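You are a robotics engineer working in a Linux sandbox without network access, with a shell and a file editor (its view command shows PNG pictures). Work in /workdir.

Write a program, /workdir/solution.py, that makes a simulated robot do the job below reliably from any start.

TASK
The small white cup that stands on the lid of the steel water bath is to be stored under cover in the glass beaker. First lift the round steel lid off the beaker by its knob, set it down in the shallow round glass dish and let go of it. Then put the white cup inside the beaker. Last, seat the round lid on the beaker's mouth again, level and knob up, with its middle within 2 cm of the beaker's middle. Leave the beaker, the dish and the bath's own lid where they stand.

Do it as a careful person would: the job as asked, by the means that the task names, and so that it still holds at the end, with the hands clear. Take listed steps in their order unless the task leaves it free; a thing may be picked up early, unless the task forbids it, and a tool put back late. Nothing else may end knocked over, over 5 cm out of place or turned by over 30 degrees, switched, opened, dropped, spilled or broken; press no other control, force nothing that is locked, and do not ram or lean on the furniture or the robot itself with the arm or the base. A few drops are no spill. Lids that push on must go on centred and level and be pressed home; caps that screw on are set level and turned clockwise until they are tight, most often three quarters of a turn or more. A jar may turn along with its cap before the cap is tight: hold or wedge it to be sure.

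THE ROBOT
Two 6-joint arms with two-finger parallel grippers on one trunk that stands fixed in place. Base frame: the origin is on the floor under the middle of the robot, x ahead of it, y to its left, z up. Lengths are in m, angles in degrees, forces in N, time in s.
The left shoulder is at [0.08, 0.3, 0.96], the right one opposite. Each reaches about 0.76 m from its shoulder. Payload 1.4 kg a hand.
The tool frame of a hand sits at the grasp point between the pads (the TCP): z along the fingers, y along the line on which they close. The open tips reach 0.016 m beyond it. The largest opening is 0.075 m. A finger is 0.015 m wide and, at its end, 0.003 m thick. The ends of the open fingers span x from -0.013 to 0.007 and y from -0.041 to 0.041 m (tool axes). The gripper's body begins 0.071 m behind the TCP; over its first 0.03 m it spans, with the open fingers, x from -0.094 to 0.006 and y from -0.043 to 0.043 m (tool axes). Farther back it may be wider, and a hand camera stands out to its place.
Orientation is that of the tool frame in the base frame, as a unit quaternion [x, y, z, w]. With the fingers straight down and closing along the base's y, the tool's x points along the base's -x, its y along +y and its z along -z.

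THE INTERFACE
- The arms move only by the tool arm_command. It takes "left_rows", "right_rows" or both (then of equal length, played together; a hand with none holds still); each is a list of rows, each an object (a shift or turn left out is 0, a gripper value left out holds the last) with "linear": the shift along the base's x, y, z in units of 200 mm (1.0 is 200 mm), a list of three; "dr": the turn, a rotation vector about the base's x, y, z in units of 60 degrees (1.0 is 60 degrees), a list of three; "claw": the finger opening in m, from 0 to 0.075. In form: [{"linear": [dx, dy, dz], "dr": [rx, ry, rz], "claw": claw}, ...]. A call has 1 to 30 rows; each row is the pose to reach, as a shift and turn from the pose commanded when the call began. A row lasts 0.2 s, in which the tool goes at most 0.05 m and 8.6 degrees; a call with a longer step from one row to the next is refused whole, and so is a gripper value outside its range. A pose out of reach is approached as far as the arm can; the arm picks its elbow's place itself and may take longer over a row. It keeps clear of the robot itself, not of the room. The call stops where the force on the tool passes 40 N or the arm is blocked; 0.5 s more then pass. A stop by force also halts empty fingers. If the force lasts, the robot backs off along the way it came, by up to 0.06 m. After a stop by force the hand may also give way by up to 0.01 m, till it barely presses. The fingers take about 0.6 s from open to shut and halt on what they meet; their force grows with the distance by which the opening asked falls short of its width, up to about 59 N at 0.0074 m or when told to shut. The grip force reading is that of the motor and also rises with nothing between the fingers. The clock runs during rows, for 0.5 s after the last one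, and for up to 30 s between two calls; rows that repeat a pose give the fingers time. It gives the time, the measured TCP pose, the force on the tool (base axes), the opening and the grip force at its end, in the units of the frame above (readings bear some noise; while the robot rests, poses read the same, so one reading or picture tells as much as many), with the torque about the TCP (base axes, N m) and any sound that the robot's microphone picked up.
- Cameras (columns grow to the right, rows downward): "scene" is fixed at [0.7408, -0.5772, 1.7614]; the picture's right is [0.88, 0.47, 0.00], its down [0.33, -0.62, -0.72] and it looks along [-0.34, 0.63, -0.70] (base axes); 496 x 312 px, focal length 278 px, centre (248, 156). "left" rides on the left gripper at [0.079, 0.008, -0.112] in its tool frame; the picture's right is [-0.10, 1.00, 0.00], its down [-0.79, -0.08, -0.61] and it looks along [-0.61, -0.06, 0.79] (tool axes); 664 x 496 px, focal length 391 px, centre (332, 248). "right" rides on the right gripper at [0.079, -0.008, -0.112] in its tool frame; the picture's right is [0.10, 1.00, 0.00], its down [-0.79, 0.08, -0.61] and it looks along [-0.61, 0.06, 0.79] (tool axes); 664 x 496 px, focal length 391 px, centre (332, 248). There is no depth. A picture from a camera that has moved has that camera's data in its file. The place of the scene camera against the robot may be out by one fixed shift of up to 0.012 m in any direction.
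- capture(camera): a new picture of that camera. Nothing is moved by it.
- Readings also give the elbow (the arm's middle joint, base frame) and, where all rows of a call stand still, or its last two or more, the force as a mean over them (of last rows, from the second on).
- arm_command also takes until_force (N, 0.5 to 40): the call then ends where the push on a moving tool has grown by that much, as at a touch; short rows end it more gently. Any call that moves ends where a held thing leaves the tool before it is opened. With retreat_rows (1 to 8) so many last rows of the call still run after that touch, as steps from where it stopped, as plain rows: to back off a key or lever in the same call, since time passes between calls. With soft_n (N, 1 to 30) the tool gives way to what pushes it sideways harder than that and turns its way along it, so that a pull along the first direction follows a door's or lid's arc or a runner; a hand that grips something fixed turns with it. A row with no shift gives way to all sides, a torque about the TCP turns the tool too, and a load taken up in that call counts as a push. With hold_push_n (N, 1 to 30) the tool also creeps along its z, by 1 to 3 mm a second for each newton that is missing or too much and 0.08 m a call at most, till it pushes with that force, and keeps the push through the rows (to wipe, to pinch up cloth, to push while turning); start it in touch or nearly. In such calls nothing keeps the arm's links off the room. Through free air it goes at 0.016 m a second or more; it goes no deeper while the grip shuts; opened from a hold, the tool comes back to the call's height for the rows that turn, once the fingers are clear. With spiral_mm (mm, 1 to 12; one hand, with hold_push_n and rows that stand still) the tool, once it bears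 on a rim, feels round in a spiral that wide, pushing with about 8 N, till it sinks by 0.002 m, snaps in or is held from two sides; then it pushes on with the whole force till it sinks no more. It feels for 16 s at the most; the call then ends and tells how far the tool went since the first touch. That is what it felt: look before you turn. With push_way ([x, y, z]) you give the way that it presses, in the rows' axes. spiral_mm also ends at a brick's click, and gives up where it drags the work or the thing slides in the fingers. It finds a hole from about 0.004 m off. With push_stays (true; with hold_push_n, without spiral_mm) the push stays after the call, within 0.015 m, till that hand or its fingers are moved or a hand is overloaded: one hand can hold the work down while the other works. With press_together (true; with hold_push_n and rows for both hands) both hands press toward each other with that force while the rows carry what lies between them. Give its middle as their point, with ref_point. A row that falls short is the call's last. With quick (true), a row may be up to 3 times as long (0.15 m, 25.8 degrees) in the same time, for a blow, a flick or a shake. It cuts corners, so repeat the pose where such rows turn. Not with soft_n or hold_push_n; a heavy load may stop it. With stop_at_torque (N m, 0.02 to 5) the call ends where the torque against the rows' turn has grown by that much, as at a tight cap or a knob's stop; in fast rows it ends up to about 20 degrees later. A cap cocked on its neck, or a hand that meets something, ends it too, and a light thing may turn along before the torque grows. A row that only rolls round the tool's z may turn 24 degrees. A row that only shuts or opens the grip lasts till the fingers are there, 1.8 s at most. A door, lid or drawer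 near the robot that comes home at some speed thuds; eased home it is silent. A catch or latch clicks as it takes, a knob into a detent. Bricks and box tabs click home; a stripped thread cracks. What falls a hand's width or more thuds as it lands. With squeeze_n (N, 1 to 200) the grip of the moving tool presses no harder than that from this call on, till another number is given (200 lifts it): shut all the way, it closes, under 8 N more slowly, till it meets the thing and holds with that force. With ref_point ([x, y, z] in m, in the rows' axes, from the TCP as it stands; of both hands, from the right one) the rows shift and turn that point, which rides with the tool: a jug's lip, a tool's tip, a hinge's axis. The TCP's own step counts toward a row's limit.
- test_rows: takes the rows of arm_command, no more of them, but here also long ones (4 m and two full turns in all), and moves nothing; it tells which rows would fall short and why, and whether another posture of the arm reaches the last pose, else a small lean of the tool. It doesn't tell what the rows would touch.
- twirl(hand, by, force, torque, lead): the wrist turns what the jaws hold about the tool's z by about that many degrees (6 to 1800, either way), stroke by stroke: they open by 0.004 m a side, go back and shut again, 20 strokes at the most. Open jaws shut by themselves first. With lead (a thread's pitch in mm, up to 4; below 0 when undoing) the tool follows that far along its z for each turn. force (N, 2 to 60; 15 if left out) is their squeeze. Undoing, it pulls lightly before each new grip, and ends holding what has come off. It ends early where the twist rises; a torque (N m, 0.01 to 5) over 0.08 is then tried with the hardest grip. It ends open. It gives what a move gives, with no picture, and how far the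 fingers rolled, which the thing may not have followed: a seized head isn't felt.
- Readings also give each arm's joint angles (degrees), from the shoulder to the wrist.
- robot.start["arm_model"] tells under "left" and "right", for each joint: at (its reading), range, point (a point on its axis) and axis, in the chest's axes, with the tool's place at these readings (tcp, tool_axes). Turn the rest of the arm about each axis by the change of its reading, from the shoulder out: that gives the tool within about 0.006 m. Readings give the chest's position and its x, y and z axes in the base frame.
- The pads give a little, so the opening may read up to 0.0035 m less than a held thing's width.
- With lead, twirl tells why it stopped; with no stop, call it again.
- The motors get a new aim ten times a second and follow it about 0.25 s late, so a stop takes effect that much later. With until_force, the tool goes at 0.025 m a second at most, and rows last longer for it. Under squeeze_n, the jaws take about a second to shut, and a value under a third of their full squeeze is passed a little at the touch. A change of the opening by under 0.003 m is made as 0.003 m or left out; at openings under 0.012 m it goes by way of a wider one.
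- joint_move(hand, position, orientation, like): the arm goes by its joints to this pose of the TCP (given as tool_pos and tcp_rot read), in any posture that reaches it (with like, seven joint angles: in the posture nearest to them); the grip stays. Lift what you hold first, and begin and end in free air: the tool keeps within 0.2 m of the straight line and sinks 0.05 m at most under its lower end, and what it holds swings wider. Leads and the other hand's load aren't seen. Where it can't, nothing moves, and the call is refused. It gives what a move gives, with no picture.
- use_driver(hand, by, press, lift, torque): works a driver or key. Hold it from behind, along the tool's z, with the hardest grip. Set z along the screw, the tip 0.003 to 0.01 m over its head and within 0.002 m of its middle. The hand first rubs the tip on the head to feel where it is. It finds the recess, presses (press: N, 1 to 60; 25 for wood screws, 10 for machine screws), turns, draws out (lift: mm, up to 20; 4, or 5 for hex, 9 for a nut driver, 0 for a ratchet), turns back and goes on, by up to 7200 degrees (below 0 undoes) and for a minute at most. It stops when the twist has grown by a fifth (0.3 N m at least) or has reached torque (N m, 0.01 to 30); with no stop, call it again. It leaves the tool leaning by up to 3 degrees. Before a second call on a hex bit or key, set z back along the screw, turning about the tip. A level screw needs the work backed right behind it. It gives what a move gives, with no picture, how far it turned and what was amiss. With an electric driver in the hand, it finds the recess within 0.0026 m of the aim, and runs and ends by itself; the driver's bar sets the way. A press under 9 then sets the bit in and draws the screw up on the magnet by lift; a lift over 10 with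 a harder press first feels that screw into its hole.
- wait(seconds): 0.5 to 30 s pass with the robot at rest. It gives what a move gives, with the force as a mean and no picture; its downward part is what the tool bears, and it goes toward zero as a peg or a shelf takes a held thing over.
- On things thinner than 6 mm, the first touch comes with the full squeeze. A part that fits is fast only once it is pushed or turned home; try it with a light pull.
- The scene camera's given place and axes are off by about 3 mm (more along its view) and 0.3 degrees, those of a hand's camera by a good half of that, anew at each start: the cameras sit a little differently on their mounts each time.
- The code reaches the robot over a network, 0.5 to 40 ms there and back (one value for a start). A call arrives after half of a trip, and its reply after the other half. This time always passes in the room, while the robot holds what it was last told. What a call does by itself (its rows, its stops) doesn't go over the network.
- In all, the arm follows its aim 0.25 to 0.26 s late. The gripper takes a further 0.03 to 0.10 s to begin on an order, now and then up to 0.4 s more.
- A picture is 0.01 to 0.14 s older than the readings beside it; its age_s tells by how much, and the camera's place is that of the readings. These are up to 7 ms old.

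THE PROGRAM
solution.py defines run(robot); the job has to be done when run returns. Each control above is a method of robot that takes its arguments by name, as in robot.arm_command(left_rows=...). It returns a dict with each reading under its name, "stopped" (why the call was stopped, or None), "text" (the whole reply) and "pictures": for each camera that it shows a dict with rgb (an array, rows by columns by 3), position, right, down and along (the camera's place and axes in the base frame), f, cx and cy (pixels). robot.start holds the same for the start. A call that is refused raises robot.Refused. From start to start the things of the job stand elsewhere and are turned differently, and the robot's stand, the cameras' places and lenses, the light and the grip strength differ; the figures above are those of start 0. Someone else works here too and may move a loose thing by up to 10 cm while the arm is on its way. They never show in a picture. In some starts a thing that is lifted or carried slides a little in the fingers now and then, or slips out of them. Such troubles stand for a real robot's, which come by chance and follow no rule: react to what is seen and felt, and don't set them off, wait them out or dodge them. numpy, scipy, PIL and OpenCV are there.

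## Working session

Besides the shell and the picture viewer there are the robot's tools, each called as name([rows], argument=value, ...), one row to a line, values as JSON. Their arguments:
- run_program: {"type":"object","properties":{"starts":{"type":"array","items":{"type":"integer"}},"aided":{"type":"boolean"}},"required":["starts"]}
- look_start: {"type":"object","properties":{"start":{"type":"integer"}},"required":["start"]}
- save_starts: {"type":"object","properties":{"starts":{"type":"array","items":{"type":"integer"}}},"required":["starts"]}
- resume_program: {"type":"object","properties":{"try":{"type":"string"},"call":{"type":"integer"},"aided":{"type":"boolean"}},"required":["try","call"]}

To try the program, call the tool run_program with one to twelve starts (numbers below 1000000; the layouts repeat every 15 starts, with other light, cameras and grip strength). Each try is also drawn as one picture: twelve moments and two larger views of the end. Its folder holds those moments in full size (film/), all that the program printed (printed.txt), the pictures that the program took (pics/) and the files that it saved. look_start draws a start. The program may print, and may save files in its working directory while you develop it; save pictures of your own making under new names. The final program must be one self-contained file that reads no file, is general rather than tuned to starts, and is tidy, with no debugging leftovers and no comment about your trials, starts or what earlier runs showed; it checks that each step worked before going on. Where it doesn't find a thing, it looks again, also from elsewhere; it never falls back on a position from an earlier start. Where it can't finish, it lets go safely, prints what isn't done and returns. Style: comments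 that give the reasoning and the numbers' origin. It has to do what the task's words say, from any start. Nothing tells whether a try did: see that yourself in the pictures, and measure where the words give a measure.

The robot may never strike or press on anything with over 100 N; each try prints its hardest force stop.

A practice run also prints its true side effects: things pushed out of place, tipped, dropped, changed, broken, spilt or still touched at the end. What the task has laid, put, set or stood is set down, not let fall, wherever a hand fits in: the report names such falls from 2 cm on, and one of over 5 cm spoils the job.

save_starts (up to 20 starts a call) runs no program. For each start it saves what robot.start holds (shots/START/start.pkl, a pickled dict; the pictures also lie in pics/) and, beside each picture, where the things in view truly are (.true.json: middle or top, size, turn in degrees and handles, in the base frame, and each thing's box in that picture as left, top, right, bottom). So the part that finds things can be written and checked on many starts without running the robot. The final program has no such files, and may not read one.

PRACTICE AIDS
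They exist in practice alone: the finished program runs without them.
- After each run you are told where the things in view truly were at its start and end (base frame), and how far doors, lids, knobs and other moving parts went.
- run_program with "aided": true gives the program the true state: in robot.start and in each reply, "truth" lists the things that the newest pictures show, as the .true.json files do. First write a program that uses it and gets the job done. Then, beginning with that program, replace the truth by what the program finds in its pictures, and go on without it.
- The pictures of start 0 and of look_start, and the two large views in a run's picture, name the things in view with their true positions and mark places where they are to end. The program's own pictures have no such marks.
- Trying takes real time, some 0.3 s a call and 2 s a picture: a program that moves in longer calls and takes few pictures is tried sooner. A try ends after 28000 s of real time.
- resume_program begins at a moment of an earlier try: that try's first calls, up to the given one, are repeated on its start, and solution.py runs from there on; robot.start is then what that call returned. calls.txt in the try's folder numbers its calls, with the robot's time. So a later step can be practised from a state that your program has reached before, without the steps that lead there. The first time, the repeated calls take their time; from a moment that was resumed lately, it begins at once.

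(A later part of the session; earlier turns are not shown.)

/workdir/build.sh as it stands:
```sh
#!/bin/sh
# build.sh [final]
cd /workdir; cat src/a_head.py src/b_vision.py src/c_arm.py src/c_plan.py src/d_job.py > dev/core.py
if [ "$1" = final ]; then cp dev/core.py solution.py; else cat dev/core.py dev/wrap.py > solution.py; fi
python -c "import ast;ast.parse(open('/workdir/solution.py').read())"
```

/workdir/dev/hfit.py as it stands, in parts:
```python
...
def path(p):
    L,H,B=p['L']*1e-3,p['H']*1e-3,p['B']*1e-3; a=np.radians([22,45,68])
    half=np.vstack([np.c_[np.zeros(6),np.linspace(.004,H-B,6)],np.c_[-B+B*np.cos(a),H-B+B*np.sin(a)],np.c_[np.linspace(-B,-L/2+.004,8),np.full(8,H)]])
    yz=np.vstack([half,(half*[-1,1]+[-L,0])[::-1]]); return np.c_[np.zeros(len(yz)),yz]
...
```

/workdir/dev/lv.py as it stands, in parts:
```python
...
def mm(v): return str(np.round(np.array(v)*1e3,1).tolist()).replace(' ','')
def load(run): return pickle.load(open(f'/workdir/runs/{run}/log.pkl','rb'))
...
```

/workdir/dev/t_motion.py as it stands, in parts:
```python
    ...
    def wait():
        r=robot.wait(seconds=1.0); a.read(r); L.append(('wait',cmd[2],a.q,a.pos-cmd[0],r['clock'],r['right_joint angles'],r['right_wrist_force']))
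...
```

```bash
cd /workdir; cat > dev/picpose.py <<'E'
import sys,glob; sys.path.insert(0,'/workdir/dev')
from lv import *
for d in sorted(glob.glob('/workdir/runs/'+sys.argv[1]+'*')):
    try: L=load(d.split('/')[-1])
    except Exception as e: continue
    S=L[0][1]; eye={}
    for s in ('left','right'):
        R=Rotation.from_quat(S[s+'_tcp_rot']).as_matrix(); eye[s]=R.T@(S['pictures'][s]['position']-np.array(S[s+'_tool_pos']))
    last=S; out=[]; side=None; pend=[]
    for e in L:
        if e[0]=='call':
            if e[2]=='capture': pend.append((e[3]['camera'],last,e[1],e[4]))
            else: last=e[4]
        if e[0]=='view':
            p=e[2][0]
            best=None
            for s,rep,n,cap in pend[-8:]:
                R=Rotation.from_quat(rep[s+'_tcp_rot']).as_matrix(); pos=np.array(rep[s+'_tool_pos'])+R@eye[s]
                dd=p['position']-pos
                if best is None or np.linalg.norm(dd)<np.linalg.norm(best[0]): best=dd,n,s
            if np.linalg.norm(best[0])>0.0015: out.append(f'#{best[1]}{best[2][0]} {mm(best[0])}')
    print(d.split('/')[-1],' '.join(out))
E
python dev/picpose.py 028; python - <<'E'
import sys; sys.path.insert(0,'/workdir/dev')
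from lv import *
L=load('028_start63')
for e in L:
    if e[0]=='call' and e[1] in (218,219,229,230,231,235):
        print(e[1],e[2],[ (np.round(np.array(r.get('linear',[0]))*200,1).tolist(),np.round(np.array(r.get('dr',[0]))*60,1).tolist()) for r in e[3].get('right_rows',[])]); print(e[4]['text'][:900]); print()
E
```

```text
028_start60 #18l [-0.8,-0.2,1.2] #18l [-0.8,-0.2,1.2] #18l [-0.8,-0.2,1.2] #32r [-1.3,-0.0,-1.2] #43l [-1.3,-0.5,1.1]
028_start61 
028_start62 #18l [-1.1,-0.3,1.0] #18l [-1.1,-0.3,1.0] #18l [-1.1,-0.3,1.0] #44l [-1.3,-0.5,1.0]
028_start63 #46l [1.2,-1.0,-0.2] #64l [1.2,-0.8,0.8] #66l [1.3,-0.7,0.8] #103l [1.5,-1.0,-0.2] #123l [1.6,-1.0,-0.2] #127l [1.4,-0.7,-0.3]
028_start64 
028_start65 
028_start66 
028_start67 
218 arm_command [([36.7, 0.6, -2.3], [0.0, -2.1, -0.1]), ([69.5, 0.3, -2.2], [0.2, -4.2, -0.0]), ([100.0, -0.5, -3.0], [0.2, -5.7, 0.0]), ([132.6, -0.7, -3.2], [0.4, -7.7, 0.1]), ([132.6, -0.7, -3.2], [0.4, -7.7, 0.1])]
clock: 338.5
left_tool_pos: [0.2715, 0.2974, 1.1552]
left_tcp_rot: [-0.017, 0.921, 0.002, 0.39]
left_wrist_force: [-0.2, -1.0, -2.1]
left_moment: [-0.01, -0.09, 0.05]
left_width: 0.0496
left_gripper_force: 0.0
left_joint angles: [1.9, -31.5, 0.0, 93.2, 72.4, 92.4, 3.1]
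left_elbow: [-0.058, 0.3038, 1.1852]
right_tool_pos: [0.5488, -0.213, 1.0586]
right_tcp_rot: [-0.052, 0.964, 0.007, 0.262]
right_wrist_force: [-8.1, -0.7, -6.4]
right_moment: [-0.02, -0.14, -0.03]
right_width: 0.0052
right_gripper_force: 5.0
right_joint angles: [10.8, 43.3, 0.0, 27.9, 78.6, 93.2, 3.8]
right_elbow: [0.257, -0.2621, 1.152]
right joints allow a turn about the tool's z of: [110.0, -120.0]
chest position: [0.0, -0.0, 0.9599]
chest axes: [[1.0, 0.0, 0.0], [0.0, 1.0, 0.0], [0.0, 0.0, 1.0]]

219 capture []
taken

229 arm_command [([0], [0])]
clock: 352.6
left_tool_pos: [0.2715, 0.2976, 1.1555]
left_tcp_rot: [-0.017, 0.92, 0.002, 0.391]
left_wrist_force: [-0.3, -1.0, -1.8]
left_mean force: [-0.65, -0.72, -1.24]
left_moment: [0.0, -0.04, 0.06]
left_width: 0.0496
left_gripper_force: 0.1
left_joint angles: [1.9, -31.5, 0.0, 93.2, 72.4, 92.4, 3.1]
left_elbow: [-0.058, 0.3038, 1.1852]
right_tool_pos: [0.5575, -0.2269, 0.9761]
right_tcp_rot: [-0.048, 0.979, 0.006, 0.198]
right_wrist_force: [-2.0, 0.3, -2.0]
right_mean force: [5.12, 0.61, 1.37]
right_moment: [0.02, -0.03, 0.0]
right_width: 0.0121
right_gripper_force: 0.1
right_joint angles: [8.7, 45.4, 0.0, 42.4, 69.5, 91.7, 2.8]
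right_elbow: [0.266, -0.2691, 1.1449]
right joints allow a turn about the tool's z of: [120.0, -120.0]
chest position: [0.0, -0.0, 0.9599]
chest axes: [[1.0, 0.0, 0.0], [0.0, 1.0, 0.0], [0.0, 0.0, 1.0]]

230 arm_command [([-0.7, -0.2, -2.8], [-0.3, 1.2, 0.5]), ([-0.7, -0.2, 2.2], [-0.3, 1.1, 0.5]), ([-0.6, -0.3, 7.3], [-0.3, 0.9, 0.5]), ([-0.6, -0.3, 12.4], [-0.4, 0.8, 0.5]), ([-0.6, -0.4, 17.4], [-0.4, 0.6, 0.5]), ([-0.6, -0.4, 22.5], [-0.4, 0.5, 0.5]), ([-0.6, -0.4, 22.5], [-0.4, 0.5, 0.5])]
clock: 354.6
left_tool_pos: [0.2715, 0.2976, 1.1555]
left_tcp_rot: [-0.017, 0.92, 0.002, 0.391]
left_wrist_force: [-0.4, -0.3, -1.5]
left_moment: [0.02, -0.09, 0.01]
left_width: 0.0496
left_gripper_force: 0.1
left_joint angles: [1.9, -31.5, 0.0, 93.2, 72.4, 92.4, 3.1]
left_elbow: [-0.058, 0.3038, 1.1852]
right_tool_pos: [0.5862, -0.2234, 1.0235]
right_tcp_rot: [-0.05, 0.961, 0.011, 0.27]
right_wrist_force: [-10.3, -1.5, -6.3]
right_moment: [0.16, -0.97, -0.05]
right_width: 0.0121
right_gripper_force: 0.1
right_joint angles: [8.6, 51.1, 0.0, 22.7, 74.8, 91.7, 2.2]
right_elbow: [0.2831, -0.2662, 1.126]
right joints allow a turn about the tool's z of: [120.0, -120.0]
chest position: [0.0, -0.0, 0.9599]
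chest axes: [[1.0, 0.0, 0.0], [0.0, 1.0, 0.0], [0.0, 0.0, 1.0]]

231 arm_command [([-4.0, 0.0, 25.4], [0.5, -3.1, -0.4]), ([-20.0, -2.1, 34.1], [0.1, -1.8, -0.5]), ([-20.0, -2.1, 34.1], [0.1, -1.8, -0.5])]
clock: 355.9
left_tool_pos: [0.2715, 0.2976, 1.1555]
left_tcp_rot: [-0.017, 0.92, 0.002, 0.391]
left_wrist_force: [-1.2, -1.3, -0.7]
left_moment: [0.0, -0.06, 0.0]
left_width: 0.0496
left_gripper_force: 0.1
left_joint angles: [1.9, -31.5, 0.0, 93.2, 72.4, 92.4, 3.1]
left_elbow: [-0.058, 0.3038, 1.1852]
right_tool_pos: [0.5503, -0.2282, 1.0298]
right_tcp_rot: [-0.048, 0.974, 0.006, 0.223]
right_wrist_force: [10.8, 1.6, 3.1]
right_moment: [0.07, -0.25, 0.05]
right_width: 0.0121
right_gripper_force: 0.0
right_joint angles: [8.7, 46.2, 0.0, 28.6, 79.5, 91.9, 2.7]
right_elbow: [0.2679, -0.268, 1.143]
right joints allow a turn about the tool's z of: [120.0, -120.0]
chest position: [0.0, -0.0, 0.9599]
chest axes: [[1.0, 0.0, 0.0], [0.0, 1.0, 0.0], [0.0, 0.0, 1.0]]

235 arm_command [([2.6, 0.3, 14.1], [0.3, -2.9, -0.0]), ([2.6, 0.3, 14.1], [0.3, -2.9, -0.0])]
clock: 360.8
left_tool_pos: [0.2714, 0.2971, 1.1555]
left_tcp_rot: [-0.017, 0.92, 0.002, 0.391]
left_wrist_force: [0.3, 0.5, -0.6]
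left_moment: [0.04, -0.08, 0.04]
left_width: 0.0496
left_gripper_force: 0.1
left_joint angles: [2.1, -31.5, 0.0, 93.2, 72.4, 92.4, 3.1]
left_elbow: [-0.058, 0.3038, 1.1852]
right_tool_pos: [0.5397, -0.2305, 1.0755]
right_tcp_rot: [-0.047, 0.955, 0.007, 0.292]
right_wrist_force: [7.4, 0.3, 5.2]
right_moment: [0.01, 0.09, 0.04]
right_width: 0.0502
right_gripper_force: 0.0
right_joint angles: [8.9, 33.0, 0.0, 42.9, 70.2, 92.7, 2.4]
right_elbow: [0.222, -0.275, 1.1809]
right joints allow a turn about the tool's z of: [120.0, -120.0]
chest position: [0.0, -0.0, 0.9599]
chest axes: [[1.0, 0.0, 0.0], [0.0, 1.0, 0.0], [0.0, 0.0, 1.0]]
```

```bash
cd /workdir; cat dev/mk.sh; sed -n 215,236p runs/028_start63/calls.txt | cut -c1-200; python - <<'E'
import sys; sys.path.insert(0,'/workdir/dev')
from lv import *
L=load('028_start63')
R={e[1]:e[3]['right_rows'] for e in L if e[0]=='call' and e[1] in (230,218)}
for e in L:
    if e[0]=='call' and 216<=e[1]<=240 and e[2]!='capture': print(e[1],e[4]['clock'],len(e[3]['right_rows']),e[4]['right_tool_pos'],e[4]['right_joint angles'],e[4]['right_wrist_force'],e[4]['right_moment'])
    if e[0]=='view' and 330<e[5]<366: print('   age',e[2][0].get('age_s'),e[3]['small white cup']['centre'],e[3]['lab beaker']['centre'])
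open('/workdir/solution.py','w').write('''
ROWS=%r
def run(robot):
    def show(t,r): print(t,r['clock'],r['right_tool_pos'],r['right_joint angles'],r['right_wrist_force'],r['right_moment'],r['stopped'])
    show('start',robot.start)
    print(robot.test_rows(right_rows=ROWS)['text'])
    show('move',robot.arm_command(right_rows=ROWS))
    for i in range(4): show('wait',robot.wait(seconds=0.5))
    robot.capture(camera='scene')
    show('still',robot.arm_command(right_rows=[{'linear':[0,0,0]}]*2))
'''%R[230])
E
```

```text
#!/bin/sh
cd /workdir; ./build.sh; cat dev/core.py $1 dev/wrap.py > solution.py
215 332.6 s arm_command
216 334.1 s arm_command
217 336.3 s arm_command
218 338.5 s arm_command
219 338.5 s capture
220 341.3 s arm_command
221 341.3 s capture
222 344.1 s arm_command
223 344.1 s capture
224 346.4 s arm_command
225 347.4 s arm_command
226 349.5 s arm_command
227 350.7 s arm_command
228 351.6 s arm_command
229 352.6 s arm_command
230 354.6 s arm_command
231 355.9 s arm_command
232 355.9 s capture
233 357.7 s arm_command
234 359.8 s arm_command
235 360.8 s arm_command
236 362.4 s arm_command
216 334.1 4 [0.4113, 0.0063, 1.0627] [44.8, 38.6, 0.0, 34.1, 84.5, 110.9, 44.5] [-5.2, -6.2, -4.9] [0.07, -0.03, 0.03]
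217 336.3 8 [0.4158, -0.214, 1.0603] [14.4, 12.5, 0.0, 72.4, 73.0, 93.8, 8.0] [0.7, 1.1, 0.9] [-0.02, -0.09, -0.04]
218 338.5 5 [0.5488, -0.213, 1.0586] [10.8, 43.3, 0.0, 27.9, 78.6, 93.2, 3.8] [-8.1, -0.7, -6.4] [-0.02, -0.14, -0.03]
   age 0.048 [0.544, -0.225, 1.006] [0.554, -0.231, 0.947]
220 341.3 5 [0.5382, -0.3294, 1.062] [-3.3, 40.3, 0.0, 31.5, 80.2, 89.7, -3.0] [-6.8, -0.2, -5.1] [0.01, -0.14, -0.03]
   age 0.029 [0.541, -0.337, 1.032] [0.554, -0.231, 0.947]
222 344.1 5 [0.546, -0.2194, 1.0579] [10.0, 41.7, 0.0, 30.7, 77.8, 92.7, 3.7] [-8.3, -1.4, -5.5] [0.1, -0.04, 0.05]
   age 0.019 [0.55, -0.231, 1.027] [0.554, -0.231, 0.947]
224 346.4 5 [0.5544, -0.2273, 1.0237] [8.9, 46.7, 0.0, 29.2, 78.4, 92.4, 2.9] [-8.4, -0.5, -4.8] [0.02, -0.09, -0.05]
225 347.4 2 [0.5561, -0.2275, 1.022] [8.9, 47.1, 0.0, 28.7, 78.3, 92.4, 2.5] [-3.2, 0.4, -0.7] [-0.05, -0.02, -0.08]
226 349.5 7 [0.5583, -0.2284, 0.9873] [8.4, 48.7, 0.0, 33.5, 75.5, 91.4, 2.5] [-11.2, 0.3, -3.3] [-0.06, -0.1, -0.04]
227 350.7 3 [0.5574, -0.2263, 0.9818] [8.7, 46.7, 0.0, 38.7, 72.1, 91.5, 2.5] [10.1, 0.7, 3.3] [-0.04, 0.09, 0.02]
228 351.6 2 [0.5576, -0.2267, 0.9759] [8.7, 46.2, 0.0, 40.9, 70.5, 91.5, 2.5] [7.9, 1.3, 2.3] [-0.02, 0.06, 0.02]
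229 352.6 1 [0.5575, -0.2269, 0.9761] [8.7, 45.4, 0.0, 42.4, 69.5, 91.7, 2.8] [-2.0, 0.3, -2.0] [0.02, -0.03, 0.0]
230 354.6 7 [0.5862, -0.2234, 1.0235] [8.6, 51.1, 0.0, 22.7, 74.8, 91.7, 2.2] [-10.3, -1.5, -6.3] [0.16, -0.97, -0.05]
231 355.9 3 [0.5503, -0.2282, 1.0298] [8.7, 46.2, 0.0, 28.6, 79.5, 91.9, 2.7] [10.8, 1.6, 3.1] [0.07, -0.25, 0.05]
   age 0.045 [0.571, -0.228, 0.915] [0.561, -0.229, 0.947]
233 357.7 3 [0.5579, -0.2277, 1.072] [8.9, 43.4, 0.0, 25.2, 78.0, 92.6, 2.4] [7.5, -0.2, 1.0] [0.04, -0.37, 0.06]
234 359.8 1 [0.5585, -0.2288, 1.0595] [8.8, 44.1, 0.0, 26.5, 77.7, 92.6, 2.4] [5.8, 0.6, 2.9] [-0.01, 0.07, -0.01]
235 360.8 2 [0.5397, -0.2305, 1.0755] [8.9, 33.0, 0.0, 42.9, 70.2, 92.7, 2.4] [7.4, 0.3, 5.2] [0.01, 0.09, 0.04]
236 362.4 5 [0.5189, -0.3756, 1.0765] [-9.8, 22.4, 0.0, 60.2, 60.5, 87.1, -6.2] [5.8, -1.7, 4.0] [0.02, 0.05, 0.0]
237 363.7 4 [0.5226, -0.3754, 0.9899] [-9.7, 19.6, 0.0, 84.0, 39.9, 87.1, -6.7] [2.3, -0.9, 3.4] [0.04, 0.05, -0.01]
   age 0.044 [0.571, -0.228, 0.915] [0.561, -0.229, 0.947]
239 365.9 7 [0.5527, -0.3718, 0.9419] [-8.6, 27.8, 0.0, 83.0, 33.5, 87.5, -5.7] [-5.3, -0.6, -0.6] [0.03, 0.07, 0.03]
240 366.9 2 [0.5558, -0.3715, 0.9428] [-8.3, 28.5, 0.0, 81.8, 34.2, 88.1, -5.4] [-5.2, 0.3, 0.1] [0.02, -0.08, 0.09]
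```

resume_program(try="028_start63", call=229, aided=true)

```text
start 63: the program ran to its end; ended at 360 s after 8 calls; force stops 0; side effects: none; picture: runs/029_start63/film.png
truly, at the start (base frame, m): plug middle [0.554, -0.229, 1.008], turned 95.0 degrees; petri dish middle [0.56, -0.372, 0.907], turned 5.0 degrees; small white cup middle [0.619, 0.335, 1.198], turned -90.0 degrees; lab beaker middle [0.554, -0.231, 0.947], turned 95.0 degrees; air pump middle [0.483, 0.504, 0.949], turned -15.0 degrees; steel bath lid middle [0.615, 0.16, 1.207], turned -90.0 degrees
truly, at the end (base frame, m): plug middle [0.56, -0.37, 0.917], turned 87.0 degrees; petri dish middle [0.56, -0.372, 0.907], turned 5.0 degrees; lab beaker middle [0.555, -0.23, 0.947], turned 95.0 degrees; air pump middle [0.483, 0.504, 0.949], turned -15.0 degrees; steel bath lid middle [0.615, 0.16, 1.207], turned -90.0 degrees; warming bath cord middle [0.942, -0.183, 1.148]; warming bath return hose middle [0.723, 0.03, 1.283]
truly, parts that move: blanked cock knob turns from 0 (shut) to 270 (open) degrees: 0 at the start, 0 to 0 on the way, 0 at the end
start 352.6 [0.5575, -0.2268, 0.976] [8.7, 45.4, 0.0, 42.4, 69.5, 91.7, 2.8] [-1.3, -1.5, -1.9] [0.05, 0.01, 0.0] None
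every row is in reach
move 354.5 [0.5718, -0.225, 1.0116] [8.7, 50.2, 0.0, 26.2, 76.5, 91.7, 2.4] [-9.5, -1.9, -6.2] [0.14, -0.51, 0.01] None
wait 355.5 [0.573, -0.2249, 1.0141] [8.7, 50.2, 0.0, 25.7, 76.4, 91.7, 2.4] [-8.6, -2.2, -4.0] [0.11, -0.53, 0.01] None
wait 356.6 [0.5731, -0.2249, 1.0141] [8.7, 50.2, 0.0, 25.7, 76.4, 91.7, 2.4] [-9.0, -1.6, -4.7] [0.1, -0.52, 0.03] None
wait 357.6 [0.5731, -0.2249, 1.0142] [8.7, 50.2, 0.0, 25.7, 76.4, 91.7, 2.4] [-8.5, -2.4, -3.9] [0.14, -0.54, -0.01] None
wait 358.6 [0.5732, -0.2249, 1.0142] [8.7, 50.2, 0.0, 25.6, 76.4, 91.7, 2.4] [-8.5, -1.5, -5.6] [0.1, -0.52, 0.02] None
still 359.7 [0.5732, -0.2248, 1.0142] [8.7, 50.2, 0.0, 25.6, 76.4, 91.7, 2.4] [-9.1, -0.2, -6.0] [0.11, -0.54, 0.0] None
```

```bash
cd /workdir; ls runs/029_start63 runs/029_start63/film runs/029_start63/pics | head -40; python -c "
import pickle,numpy as np
L=pickle.load(open('runs/028_start63/log.pkl','rb')); m=L[0][1]['arm_model']['right']
for k,v in m.items(): print(k,np.round(v,3).tolist() if not isinstance(v,str) else v)"
```

```text
runs/029_start63:
calls.txt
film
film.png
pics
printed.txt
solution.py

runs/029_start63/film:
00_0s.png
01_17s.png
02_39s.png
03_57s.png
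04_85s.png
05_105s.png
06_140s.png
07_168s.png
08_221s.png
09_261s.png
10_323s.png
11_360s.png

runs/029_start63/pics:
273_scene.json
273_scene.png
at [-0.27, 7.77, 0.0, 118.25, 53.31, 89.53, -0.21]
range [[-148.0, 173.0], [-88.0, 118.0], [0.0, 0.0], [2.0, 175.0], [-88.0, 88.0], [2.0, 178.0], [-118.0, 118.0]]
point [[0.06, -0.3, -0.041], [0.08, -0.3, 0.0], [0.08, -0.3, 0.0], [0.116, -0.3, 0.262], [0.349, -0.301, 0.166], [0.39, -0.302, 0.092], [0.35, -0.301, 0.057]]
axis [[0.0, 0.0, 1.0], [0.005, 1.0, 0.0], [0.0, 0.0, 0.0], [0.005, 1.0, 0.0], [0.005, 1.0, 0.0], [-1.0, 0.005, -0.012], [0.012, 0.008, -1.0]]Traceback (most recent call last):
  File "<string>", line 4, in <module>
    for k,v in m.items(): print(k,np.round(v,3).tolist() if not isinstance(v,str) else v)
                                  ~~~~~~~~^^^^^
    return _wrapfunc(a, 'round', decimals=decimals, out=out)
    return _wrapit(obj, method, *args, **kwds)
    result = getattr(arr, method)(*args, **kwds)
numpy._core._exceptions._UFuncOutputCastingError: Cannot cast ufunc 'multiply' output from dtype('float64') to dtype('bool') with casting rule 'same_kind'
```

View /workdir/runs/029_start63/film.png

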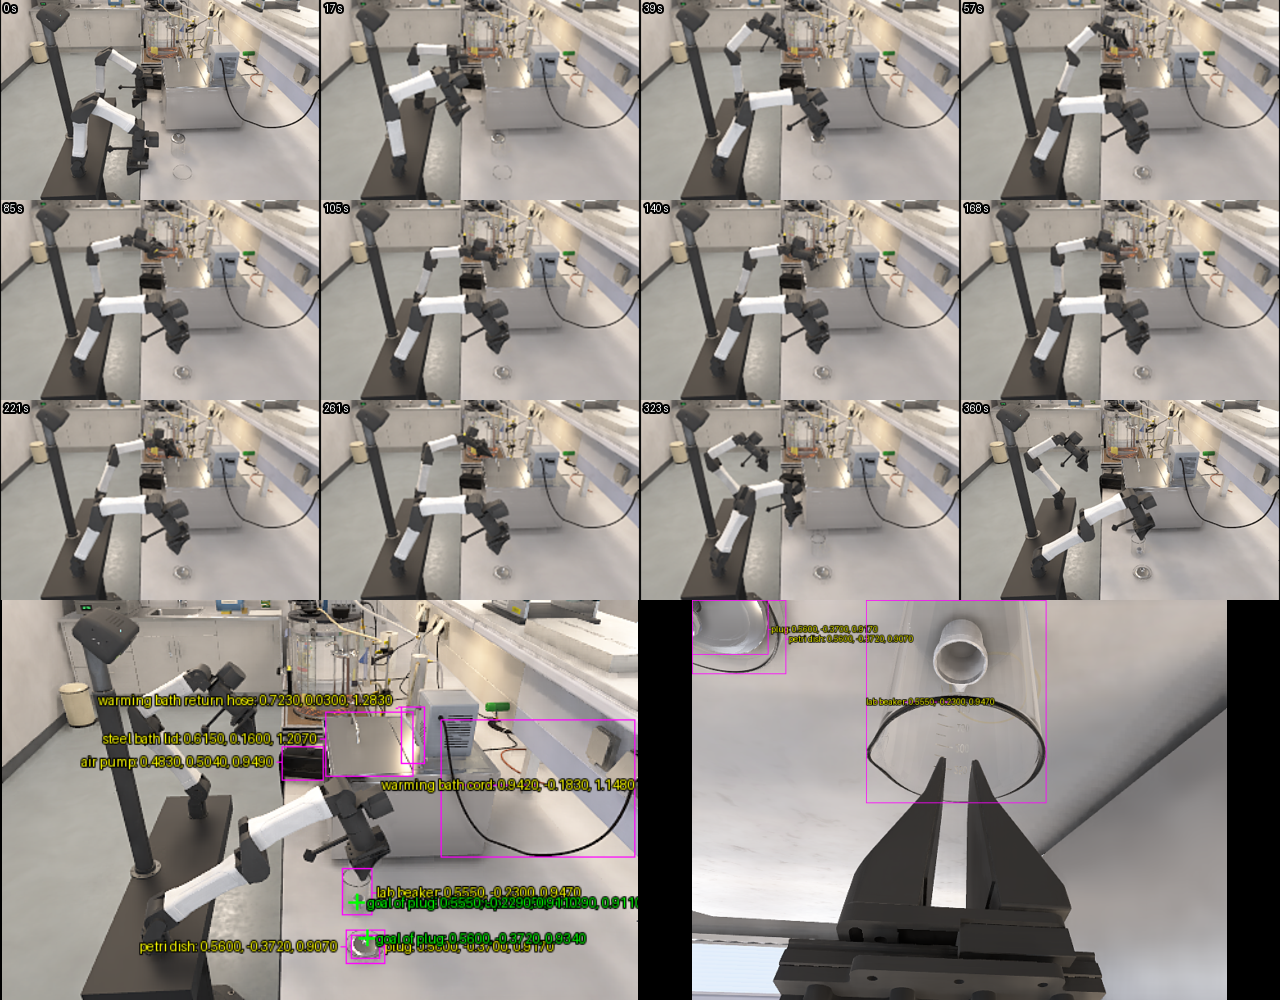

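```bash
cd /workdir; cat > solution.py <<'E'
import numpy as np
def run(robot):
    def show(t,r):
        q=r['right_tcp_rot']; print(t,r['right_tool_pos'],'p%.1f'%(2*np.degrees(np.arcsin(q[3]))),r['right_joint angles'][1:5],r['right_wrist_force'],r['right_moment'][1],r['stopped'])
    show('start',robot.start)
    for i in range(1,11): show('up %d'%(3*i),robot.arm_command(right_rows=[{'linear':[0,0,0.015]}]*2))
    for i in range(1,5): show('back %d'%(3*i),robot.arm_command(right_rows=[{'linear':[-0.015,0,0]}]*2))
E
```

```text
(no output)
```

resume_program(try="028_start63", call=229, aided=true)

```text
start 63: the program ran to its end; ended at 366 s after 14 calls; force stops 1, the hardest at 40 N; side effects: none; picture: runs/030_start63/film.png
truly, at the start (base frame, m): plug middle [0.554, -0.229, 1.008], turned 95.0 degrees; petri dish middle [0.56, -0.372, 0.907], turned 5.0 degrees; small white cup middle [0.619, 0.335, 1.198], turned -90.0 degrees; lab beaker middle [0.554, -0.231, 0.947], turned 95.0 degrees; air pump middle [0.483, 0.504, 0.949], turned -15.0 degrees; steel bath lid middle [0.615, 0.16, 1.207], turned -90.0 degrees
truly, at the end (base frame, m): plug middle [0.56, -0.37, 0.917], turned 87.0 degrees; petri dish middle [0.56, -0.372, 0.907], turned 5.0 degrees; lab beaker middle [0.574, -0.227, 0.947], turned 94.0 degrees; air pump knob middle [0.468, 0.503, 1.004], turned to 0.0 degrees (shut 0.0, open 270.0); air pump middle [0.483, 0.504, 0.949], turned -15.0 degrees; steel bath lid middle [0.615, 0.16, 1.207], turned -90.0 degrees; warming bath cord middle [0.942, -0.183, 1.148]; warming bath return hose middle [0.723, 0.03, 1.283]
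truly, parts that move: air pump knob turns from 0 (shut) to 270 (open) degrees: 0 at the start, 0 to 0 on the way, 0 at the end
start [0.5575, -0.2268, 0.976] p22.8 [45.4, 0.0, 42.4, 69.5] [-1.3, -1.5, -1.9] 0.01 None
up 3 [0.5583, -0.2267, 0.9811] p23.4 [45.3, 0.0, 41.6, 69.8] [-2.9, -0.8, -3.1] -0.04 None
up 6 [0.5591, -0.2264, 0.9918] p24.4 [45.1, 0.0, 39.6, 70.9] [-5.7, -0.7, -2.3] -0.08 None
up 9 [0.5583, -0.2265, 0.9961] p24.5 [45.3, 0.0, 38.2, 72.0] [-6.7, -1.6, -2.4] -0.05 None
up 12 [0.5586, -0.2265, 0.9991] p24.5 [46.0, 0.0, 36.2, 73.3] [-7.3, -0.8, -3.1] -0.05 None
up 15 [0.5588, -0.2266, 1.0019] p24.6 [46.7, 0.0, 34.3, 74.5] [3.3, 0.3, 1.4] 0.0 None
up 18 [0.5586, -0.2268, 1.0047] p24.5 [47.2, 0.0, 32.7, 75.7] [-8.2, -1.1, -3.8] -0.01 None
up 21 [0.5583, -0.2268, 1.0093] p24.6 [48.0, 0.0, 30.1, 77.3] [-6.7, -0.9, -4.4] -0.09 None
up 24 [0.562, -0.2262, 1.0105] p25.3 [49.0, 0.0, 28.1, 77.7] [-7.9, -1.3, -3.7] -0.18 None
up 27 [0.5736, -0.2245, 1.0123] p27.5 [50.4, 0.0, 25.7, 76.4] [-3.8, -0.6, -3.4] -0.49 None
up 30 [0.5885, -0.2223, 0.9916] p28.0 [53.7, 0.0, 24.6, 73.8] [5.5, 1.1, 0.1] -0.1 stopped in row 2 (right hand): the force on the tool passed its limit at 40 N (the readings are from after the stop); the commanded pose is now the measured one
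back 3 [0.5823, -0.2245, 0.9928] p27.3 [51.4, 0.0, 28.5, 72.9] [8.0, 1.6, 1.5] 0.0 None
back 6 [0.5777, -0.2234, 0.9971] p27.5 [48.5, 0.0, 33.0, 70.9] [7.7, 1.8, 3.3] 0.06 None
back 9 [0.5741, -0.2237, 0.9956] p27.3 [47.0, 0.0, 36.1, 69.7] [7.6, 0.8, 3.1] 0.09 None
back 12 [0.5716, -0.224, 0.9956] p27.3 [45.6, 0.0, 38.5, 68.6] [8.0, 0.6, 2.3] 0.08 None
```

```bash
cd /workdir; cat > dev/elb.py <<'E'
import sys,glob; sys.path.insert(0,'/workdir/dev')
from lv import *
rows=[]
for d in sorted(glob.glob('/workdir/runs/0*')):
    n=d.split('/')[-1]
    if int(n[:3])<int(sys.argv[1]): continue
    try: L=load(n)
    except Exception: continue
    last=None
    for e in L:
        if e[0]=='call' and e[2]=='arm_command': last=e[4]
        if e[0]=='move' and last and not last['stopped']:
            rows.append((n,e[1],np.degrees(e[6]),(e[4]-e[2])*1e3,last[e[1]+'_moment'],e[8].split('<')[-1],last['clock']))
for side in ('right','left'):
    for lo in (10,24,26,27,28,29,30,31,32,33,35,38,42):
        hi={10:24,24:26,33:35,35:38,38:42,42:60}.get(lo,lo+1)
        R=[r for r in rows if r[1]==side and lo<=r[2][2]<hi]
        if R:
            E=np.array([np.linalg.norm(r[3]) for r in R]); M=np.array([np.linalg.norm(r[4]) for r in R])
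            print(side,lo,hi,len(R),'err med %.1f p90 %.1f max %.1f'%(np.median(E),np.quantile(E,.9),E.max()),'moment med %.2f max %.2f'%(np.median(M),M.max()))
for r in rows:
    if r[2][2]<27: print(r[0],r[1],r[6],r[2].round(1),r[3].round(1),r[4],r[5])
E
python dev/elb.py 17 | cut -c1-170 | head -70
```

```text
right 10 24 7 err med 36.9 p90 53.7 max 61.3 moment med 1.15 max 4.11
right 24 26 5 err med 3.7 p90 10.0 max 11.5 moment med 0.11 max 0.38
right 26 27 6 err med 4.3 p90 6.7 max 8.6 moment med 0.07 max 0.08
right 27 28 15 err med 3.8 p90 7.5 max 21.9 moment med 0.10 max 1.11
right 28 29 13 err med 3.2 p90 8.6 max 11.8 moment med 0.10 max 0.26
right 29 30 25 err med 3.6 p90 8.5 max 82.4 moment med 0.08 max 0.15
right 30 31 18 err med 3.0 p90 13.7 max 35.6 moment med 0.07 max 1.69
right 31 32 25 err med 2.1 p90 4.6 max 15.4 moment med 0.08 max 0.14
right 32 33 22 err med 2.6 p90 4.6 max 6.0 moment med 0.07 max 0.12
right 33 35 30 err med 2.3 p90 5.2 max 22.9 moment med 0.07 max 0.14
right 35 38 32 err med 3.1 p90 6.7 max 33.6 moment med 0.08 max 0.58
right 38 42 43 err med 2.2 p90 5.9 max 61.5 moment med 0.06 max 2.63
right 42 60 275 err med 1.9 p90 3.8 max 18.7 moment med 0.07 max 0.15
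left 24 26 6 err med 1.7 p90 3.1 max 3.7 moment med 0.09 max 0.12
left 26 27 11 err med 3.0 p90 5.0 max 5.5 moment med 0.10 max 0.15
left 27 28 11 err med 2.5 p90 3.0 max 4.8 moment med 0.11 max 0.17
left 28 29 6 err med 3.3 p90 4.9 max 5.6 moment med 0.09 max 0.11
left 29 30 13 err med 2.1 p90 3.3 max 4.3 moment med 0.08 max 0.11
left 30 31 10 err med 2.7 p90 8.1 max 9.3 moment med 0.08 max 0.14
left 31 32 15 err med 2.1 p90 3.3 max 4.5 moment med 0.09 max 0.23
left 32 33 18 err med 2.2 p90 3.8 max 5.8 moment med 0.07 max 0.16
left 33 35 36 err med 2.2 p90 4.6 max 6.9 moment med 0.07 max 0.16
left 35 38 47 err med 1.8 p90 4.0 max 12.3 moment med 0.08 max 0.14
left 38 42 36 err med 2.8 p90 5.3 max 14.6 moment med 0.07 max 0.16
left 42 60 695 err med 2.0 p90 3.9 max 9.4 moment med 0.07 max 0.20
017_start19 left 60.1 [-33.4  25.8  26.1  75.2  35.9 -33.9] [-2.3  1.6  4.1] [0.06, -0.06, 0.03] aim_at_cup
017_start19 right 126.2 [25.5 52.3 26.6 79.9 95.1 11.0] [-1.2 -1.0 -4.6] [0.01, 0.03, -0.01] attempt
017_start19 right 127.7 [25.9 45.7 26.7 77.8 96.6 11.4] [2.6 0.1 3.6] [0.04, 0.07, 0.02] attempt
017_start35 left 61.6 [-41.3  28.9  26.4  70.2  26.8 -39.5] [ 2.5  4.8 -0.9] [0.09, -0.03, 0.11] aim_at_cup
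017_start45 right 130.2 [13.7 53.1 23.5 68.9 92.8  3.9] [ 0.7 -0.5 12.0] [0.0, -0.02, 0.02] attempt
017_start53 right 132.1 [21.5 42.8 23.6 82.0 95.7  6.9] [-0.4  0.6 13.4] [0.05, 0.05, -0.03] take_lid
018_start19 right 123.8 [25.8 49.5 26.4 79.3 95.6 11.1] [1.2 1.0 1.9] [-0.02, 0.01, -0.06] lower_cup
018_start27 right 150.6 [ 0.7 42.8 26.7 85.2 91.3 -3.6] [-0.4  0.9 -3.0] [0.02, 0.01, -0.04] approach
018_start35 right 135.5 [23.6 47.3 25.7 78.3 95.3  9.5] [-0.4 -0.4  7.8] [0.04, -0.04, 0.02] stow_cup
018_start57 left 55.9 [-13.2  23.2  26.8  77.8  56.8 -27.5] [ 2.7 -0.7 -2.3] [-0.01, 0.0, 0.04] aim_at_cup
020_start1 left 40.5 [-20.1  26.6  25.8  62.5  49.0 -23.8] [ 0.0 -0.7 -0.8] [0.03, -0.04, 0.06] aim_at_cup
020_start2 left 33.6 [ 1.9 22.2 26.4 73.3 90.0  1.7] [ 1.3  0.7 -1.3] [0.1, 0.04, -0.01] find_cup_on_bath
020_start2 right 139.5 [ 51.1  60.3  16.0  69.4 106.9  20.0] [-31.1  -9.4  33.5] [0.78, -3.75, -1.5] run
020_start2 right 144.2 [ 49.2  60.2  16.0  64.7 104.6  53.8] [11.2 28.0 21.2] [0.06, -1.34, -0.43] run
020_start2 right 146.1 [ 49.2  60.4  16.0  64.8 100.7  61.7] [-25.2  30.5  46.8] [-0.1, -2.01, 0.07] run
020_start2 right 148.6 [ 50.3  58.6  16.0  73.1 104.8  91.9] [-11.9  -6.1 -46.7] [-0.55, -1.01, 0.07] run
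020_start3 right 123.5 [ 50.7  43.4  24.5  81.7 100.5  16.6] [-0.6  3.7 -0.5] [0.06, -0.08, -0.04] run
021_start12 left 36.7 [ 6.8 23.1 26.6 51.5 77.2 -6.7] [-0.5  1.7  2.4] [-0.06, -0.09, 0.01] run
021_start12 left 44.9 [ 6.1 20.8 26.1 54.4 76.6 -6.7] [-0.2  0.3  1.4] [-0.05, -0.09, 0.03] run
021_start12 left 119.3 [ 7.1 23.3 26.4 50.9 77.0 -6.6] [ 0.5 -1.3  3.9] [-0.05, -0.04, -0.05] run
021_start12 left 212.6 [ 7.1 23.9 25.7 51.7 77.2 -6.4] [ 1.8 -0.6  0.8] [-0.03, -0.07, -0.01] run
021_start12 left 277.2 [ 7.0 23.4 26.6 51.5 77.4 -6.5] [0.7 0.4 0.2] [-0.04, -0.09, -0.01] run
021_start2 left 91.5 [ 5.9 22.3 24.2 55.1 75.9 -6.7] [ 3.5 -0.6 -1.2] [-0.02, -0.03, 0.05] run
021_start2 left 157.1 [ 7.1 23.7 25.9 51.8 77.4 -6.3] [ 1.1 -0.4  0.2] [-0.07, -0.07, -0.03] run
021_start2 left 210.2 [ 6.9 23.1 26.6 51.3 77.3 -5.9] [-0.6  0.5  2.7] [-0.04, 0.01, -0.03] run
022_start2 left 107.5 [11.9 18.0 26.8 77.0 98.0  6.0] [ 0.5 -2.8  1.3] [0.03, -0.11, -0.05] find_cup_on_bath
023_start4 left 71.7 [-30.5  24.7  25.7  73.6  41.0 -36.4] [-1.3  1.2  1.9] [-0.06, 0.09, 0.05] aim_at_cup
028_start60 right 117.1 [ 49.1  42.8  25.3  85.2 108.7  32.5] [ 1.7  1.8 -0.2] [0.06, 0.0, 0.01] approach
028_start60 right 157.1 [14.0 45.8 26.8 67.0 93.3  3.6] [-1.6 -0.8  8.4] [0.05, 0.04, -0.02] lower_cup
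028_start60 right 173.5 [14.1 47.9 24.4 70.3 93.1  3.8] [ 1.3 -1.1 -0.1] [0.01, 0.11, -0.12] move_lid
028_start63 left 147.8 [ 4.4 21.5 24.9 73.1 94.8  3.7] [ 1.0 -0.8  0.5] [0.07, -0.07, 0.01] find_cup_on_bath
028_start63 left 201.3 [-22.3  28.4  27.0  60.2  31.6 -41.7] [-0.9  0.9  1.1] [0.08, -0.03, 0.04] aim_at_cup
028_start63 right 354.6 [ 8.6 51.5 22.0 75.2 91.7  2.2] [29.2  3.9 14.8] [0.16, -0.97, -0.05] stow_cup
028_start63 right 357.7 [ 8.9 43.3 25.5 77.9 92.6  2.4] [8.2 0.6 8.0] [0.04, -0.37, 0.06] lower_cup
028_start64 right 147.2 [25.3 50.2 26.8 79.4 95.1 11.0] [ 0.4 -2.1  3.6] [0.0, 0.06, -0.03] stow_cup
```

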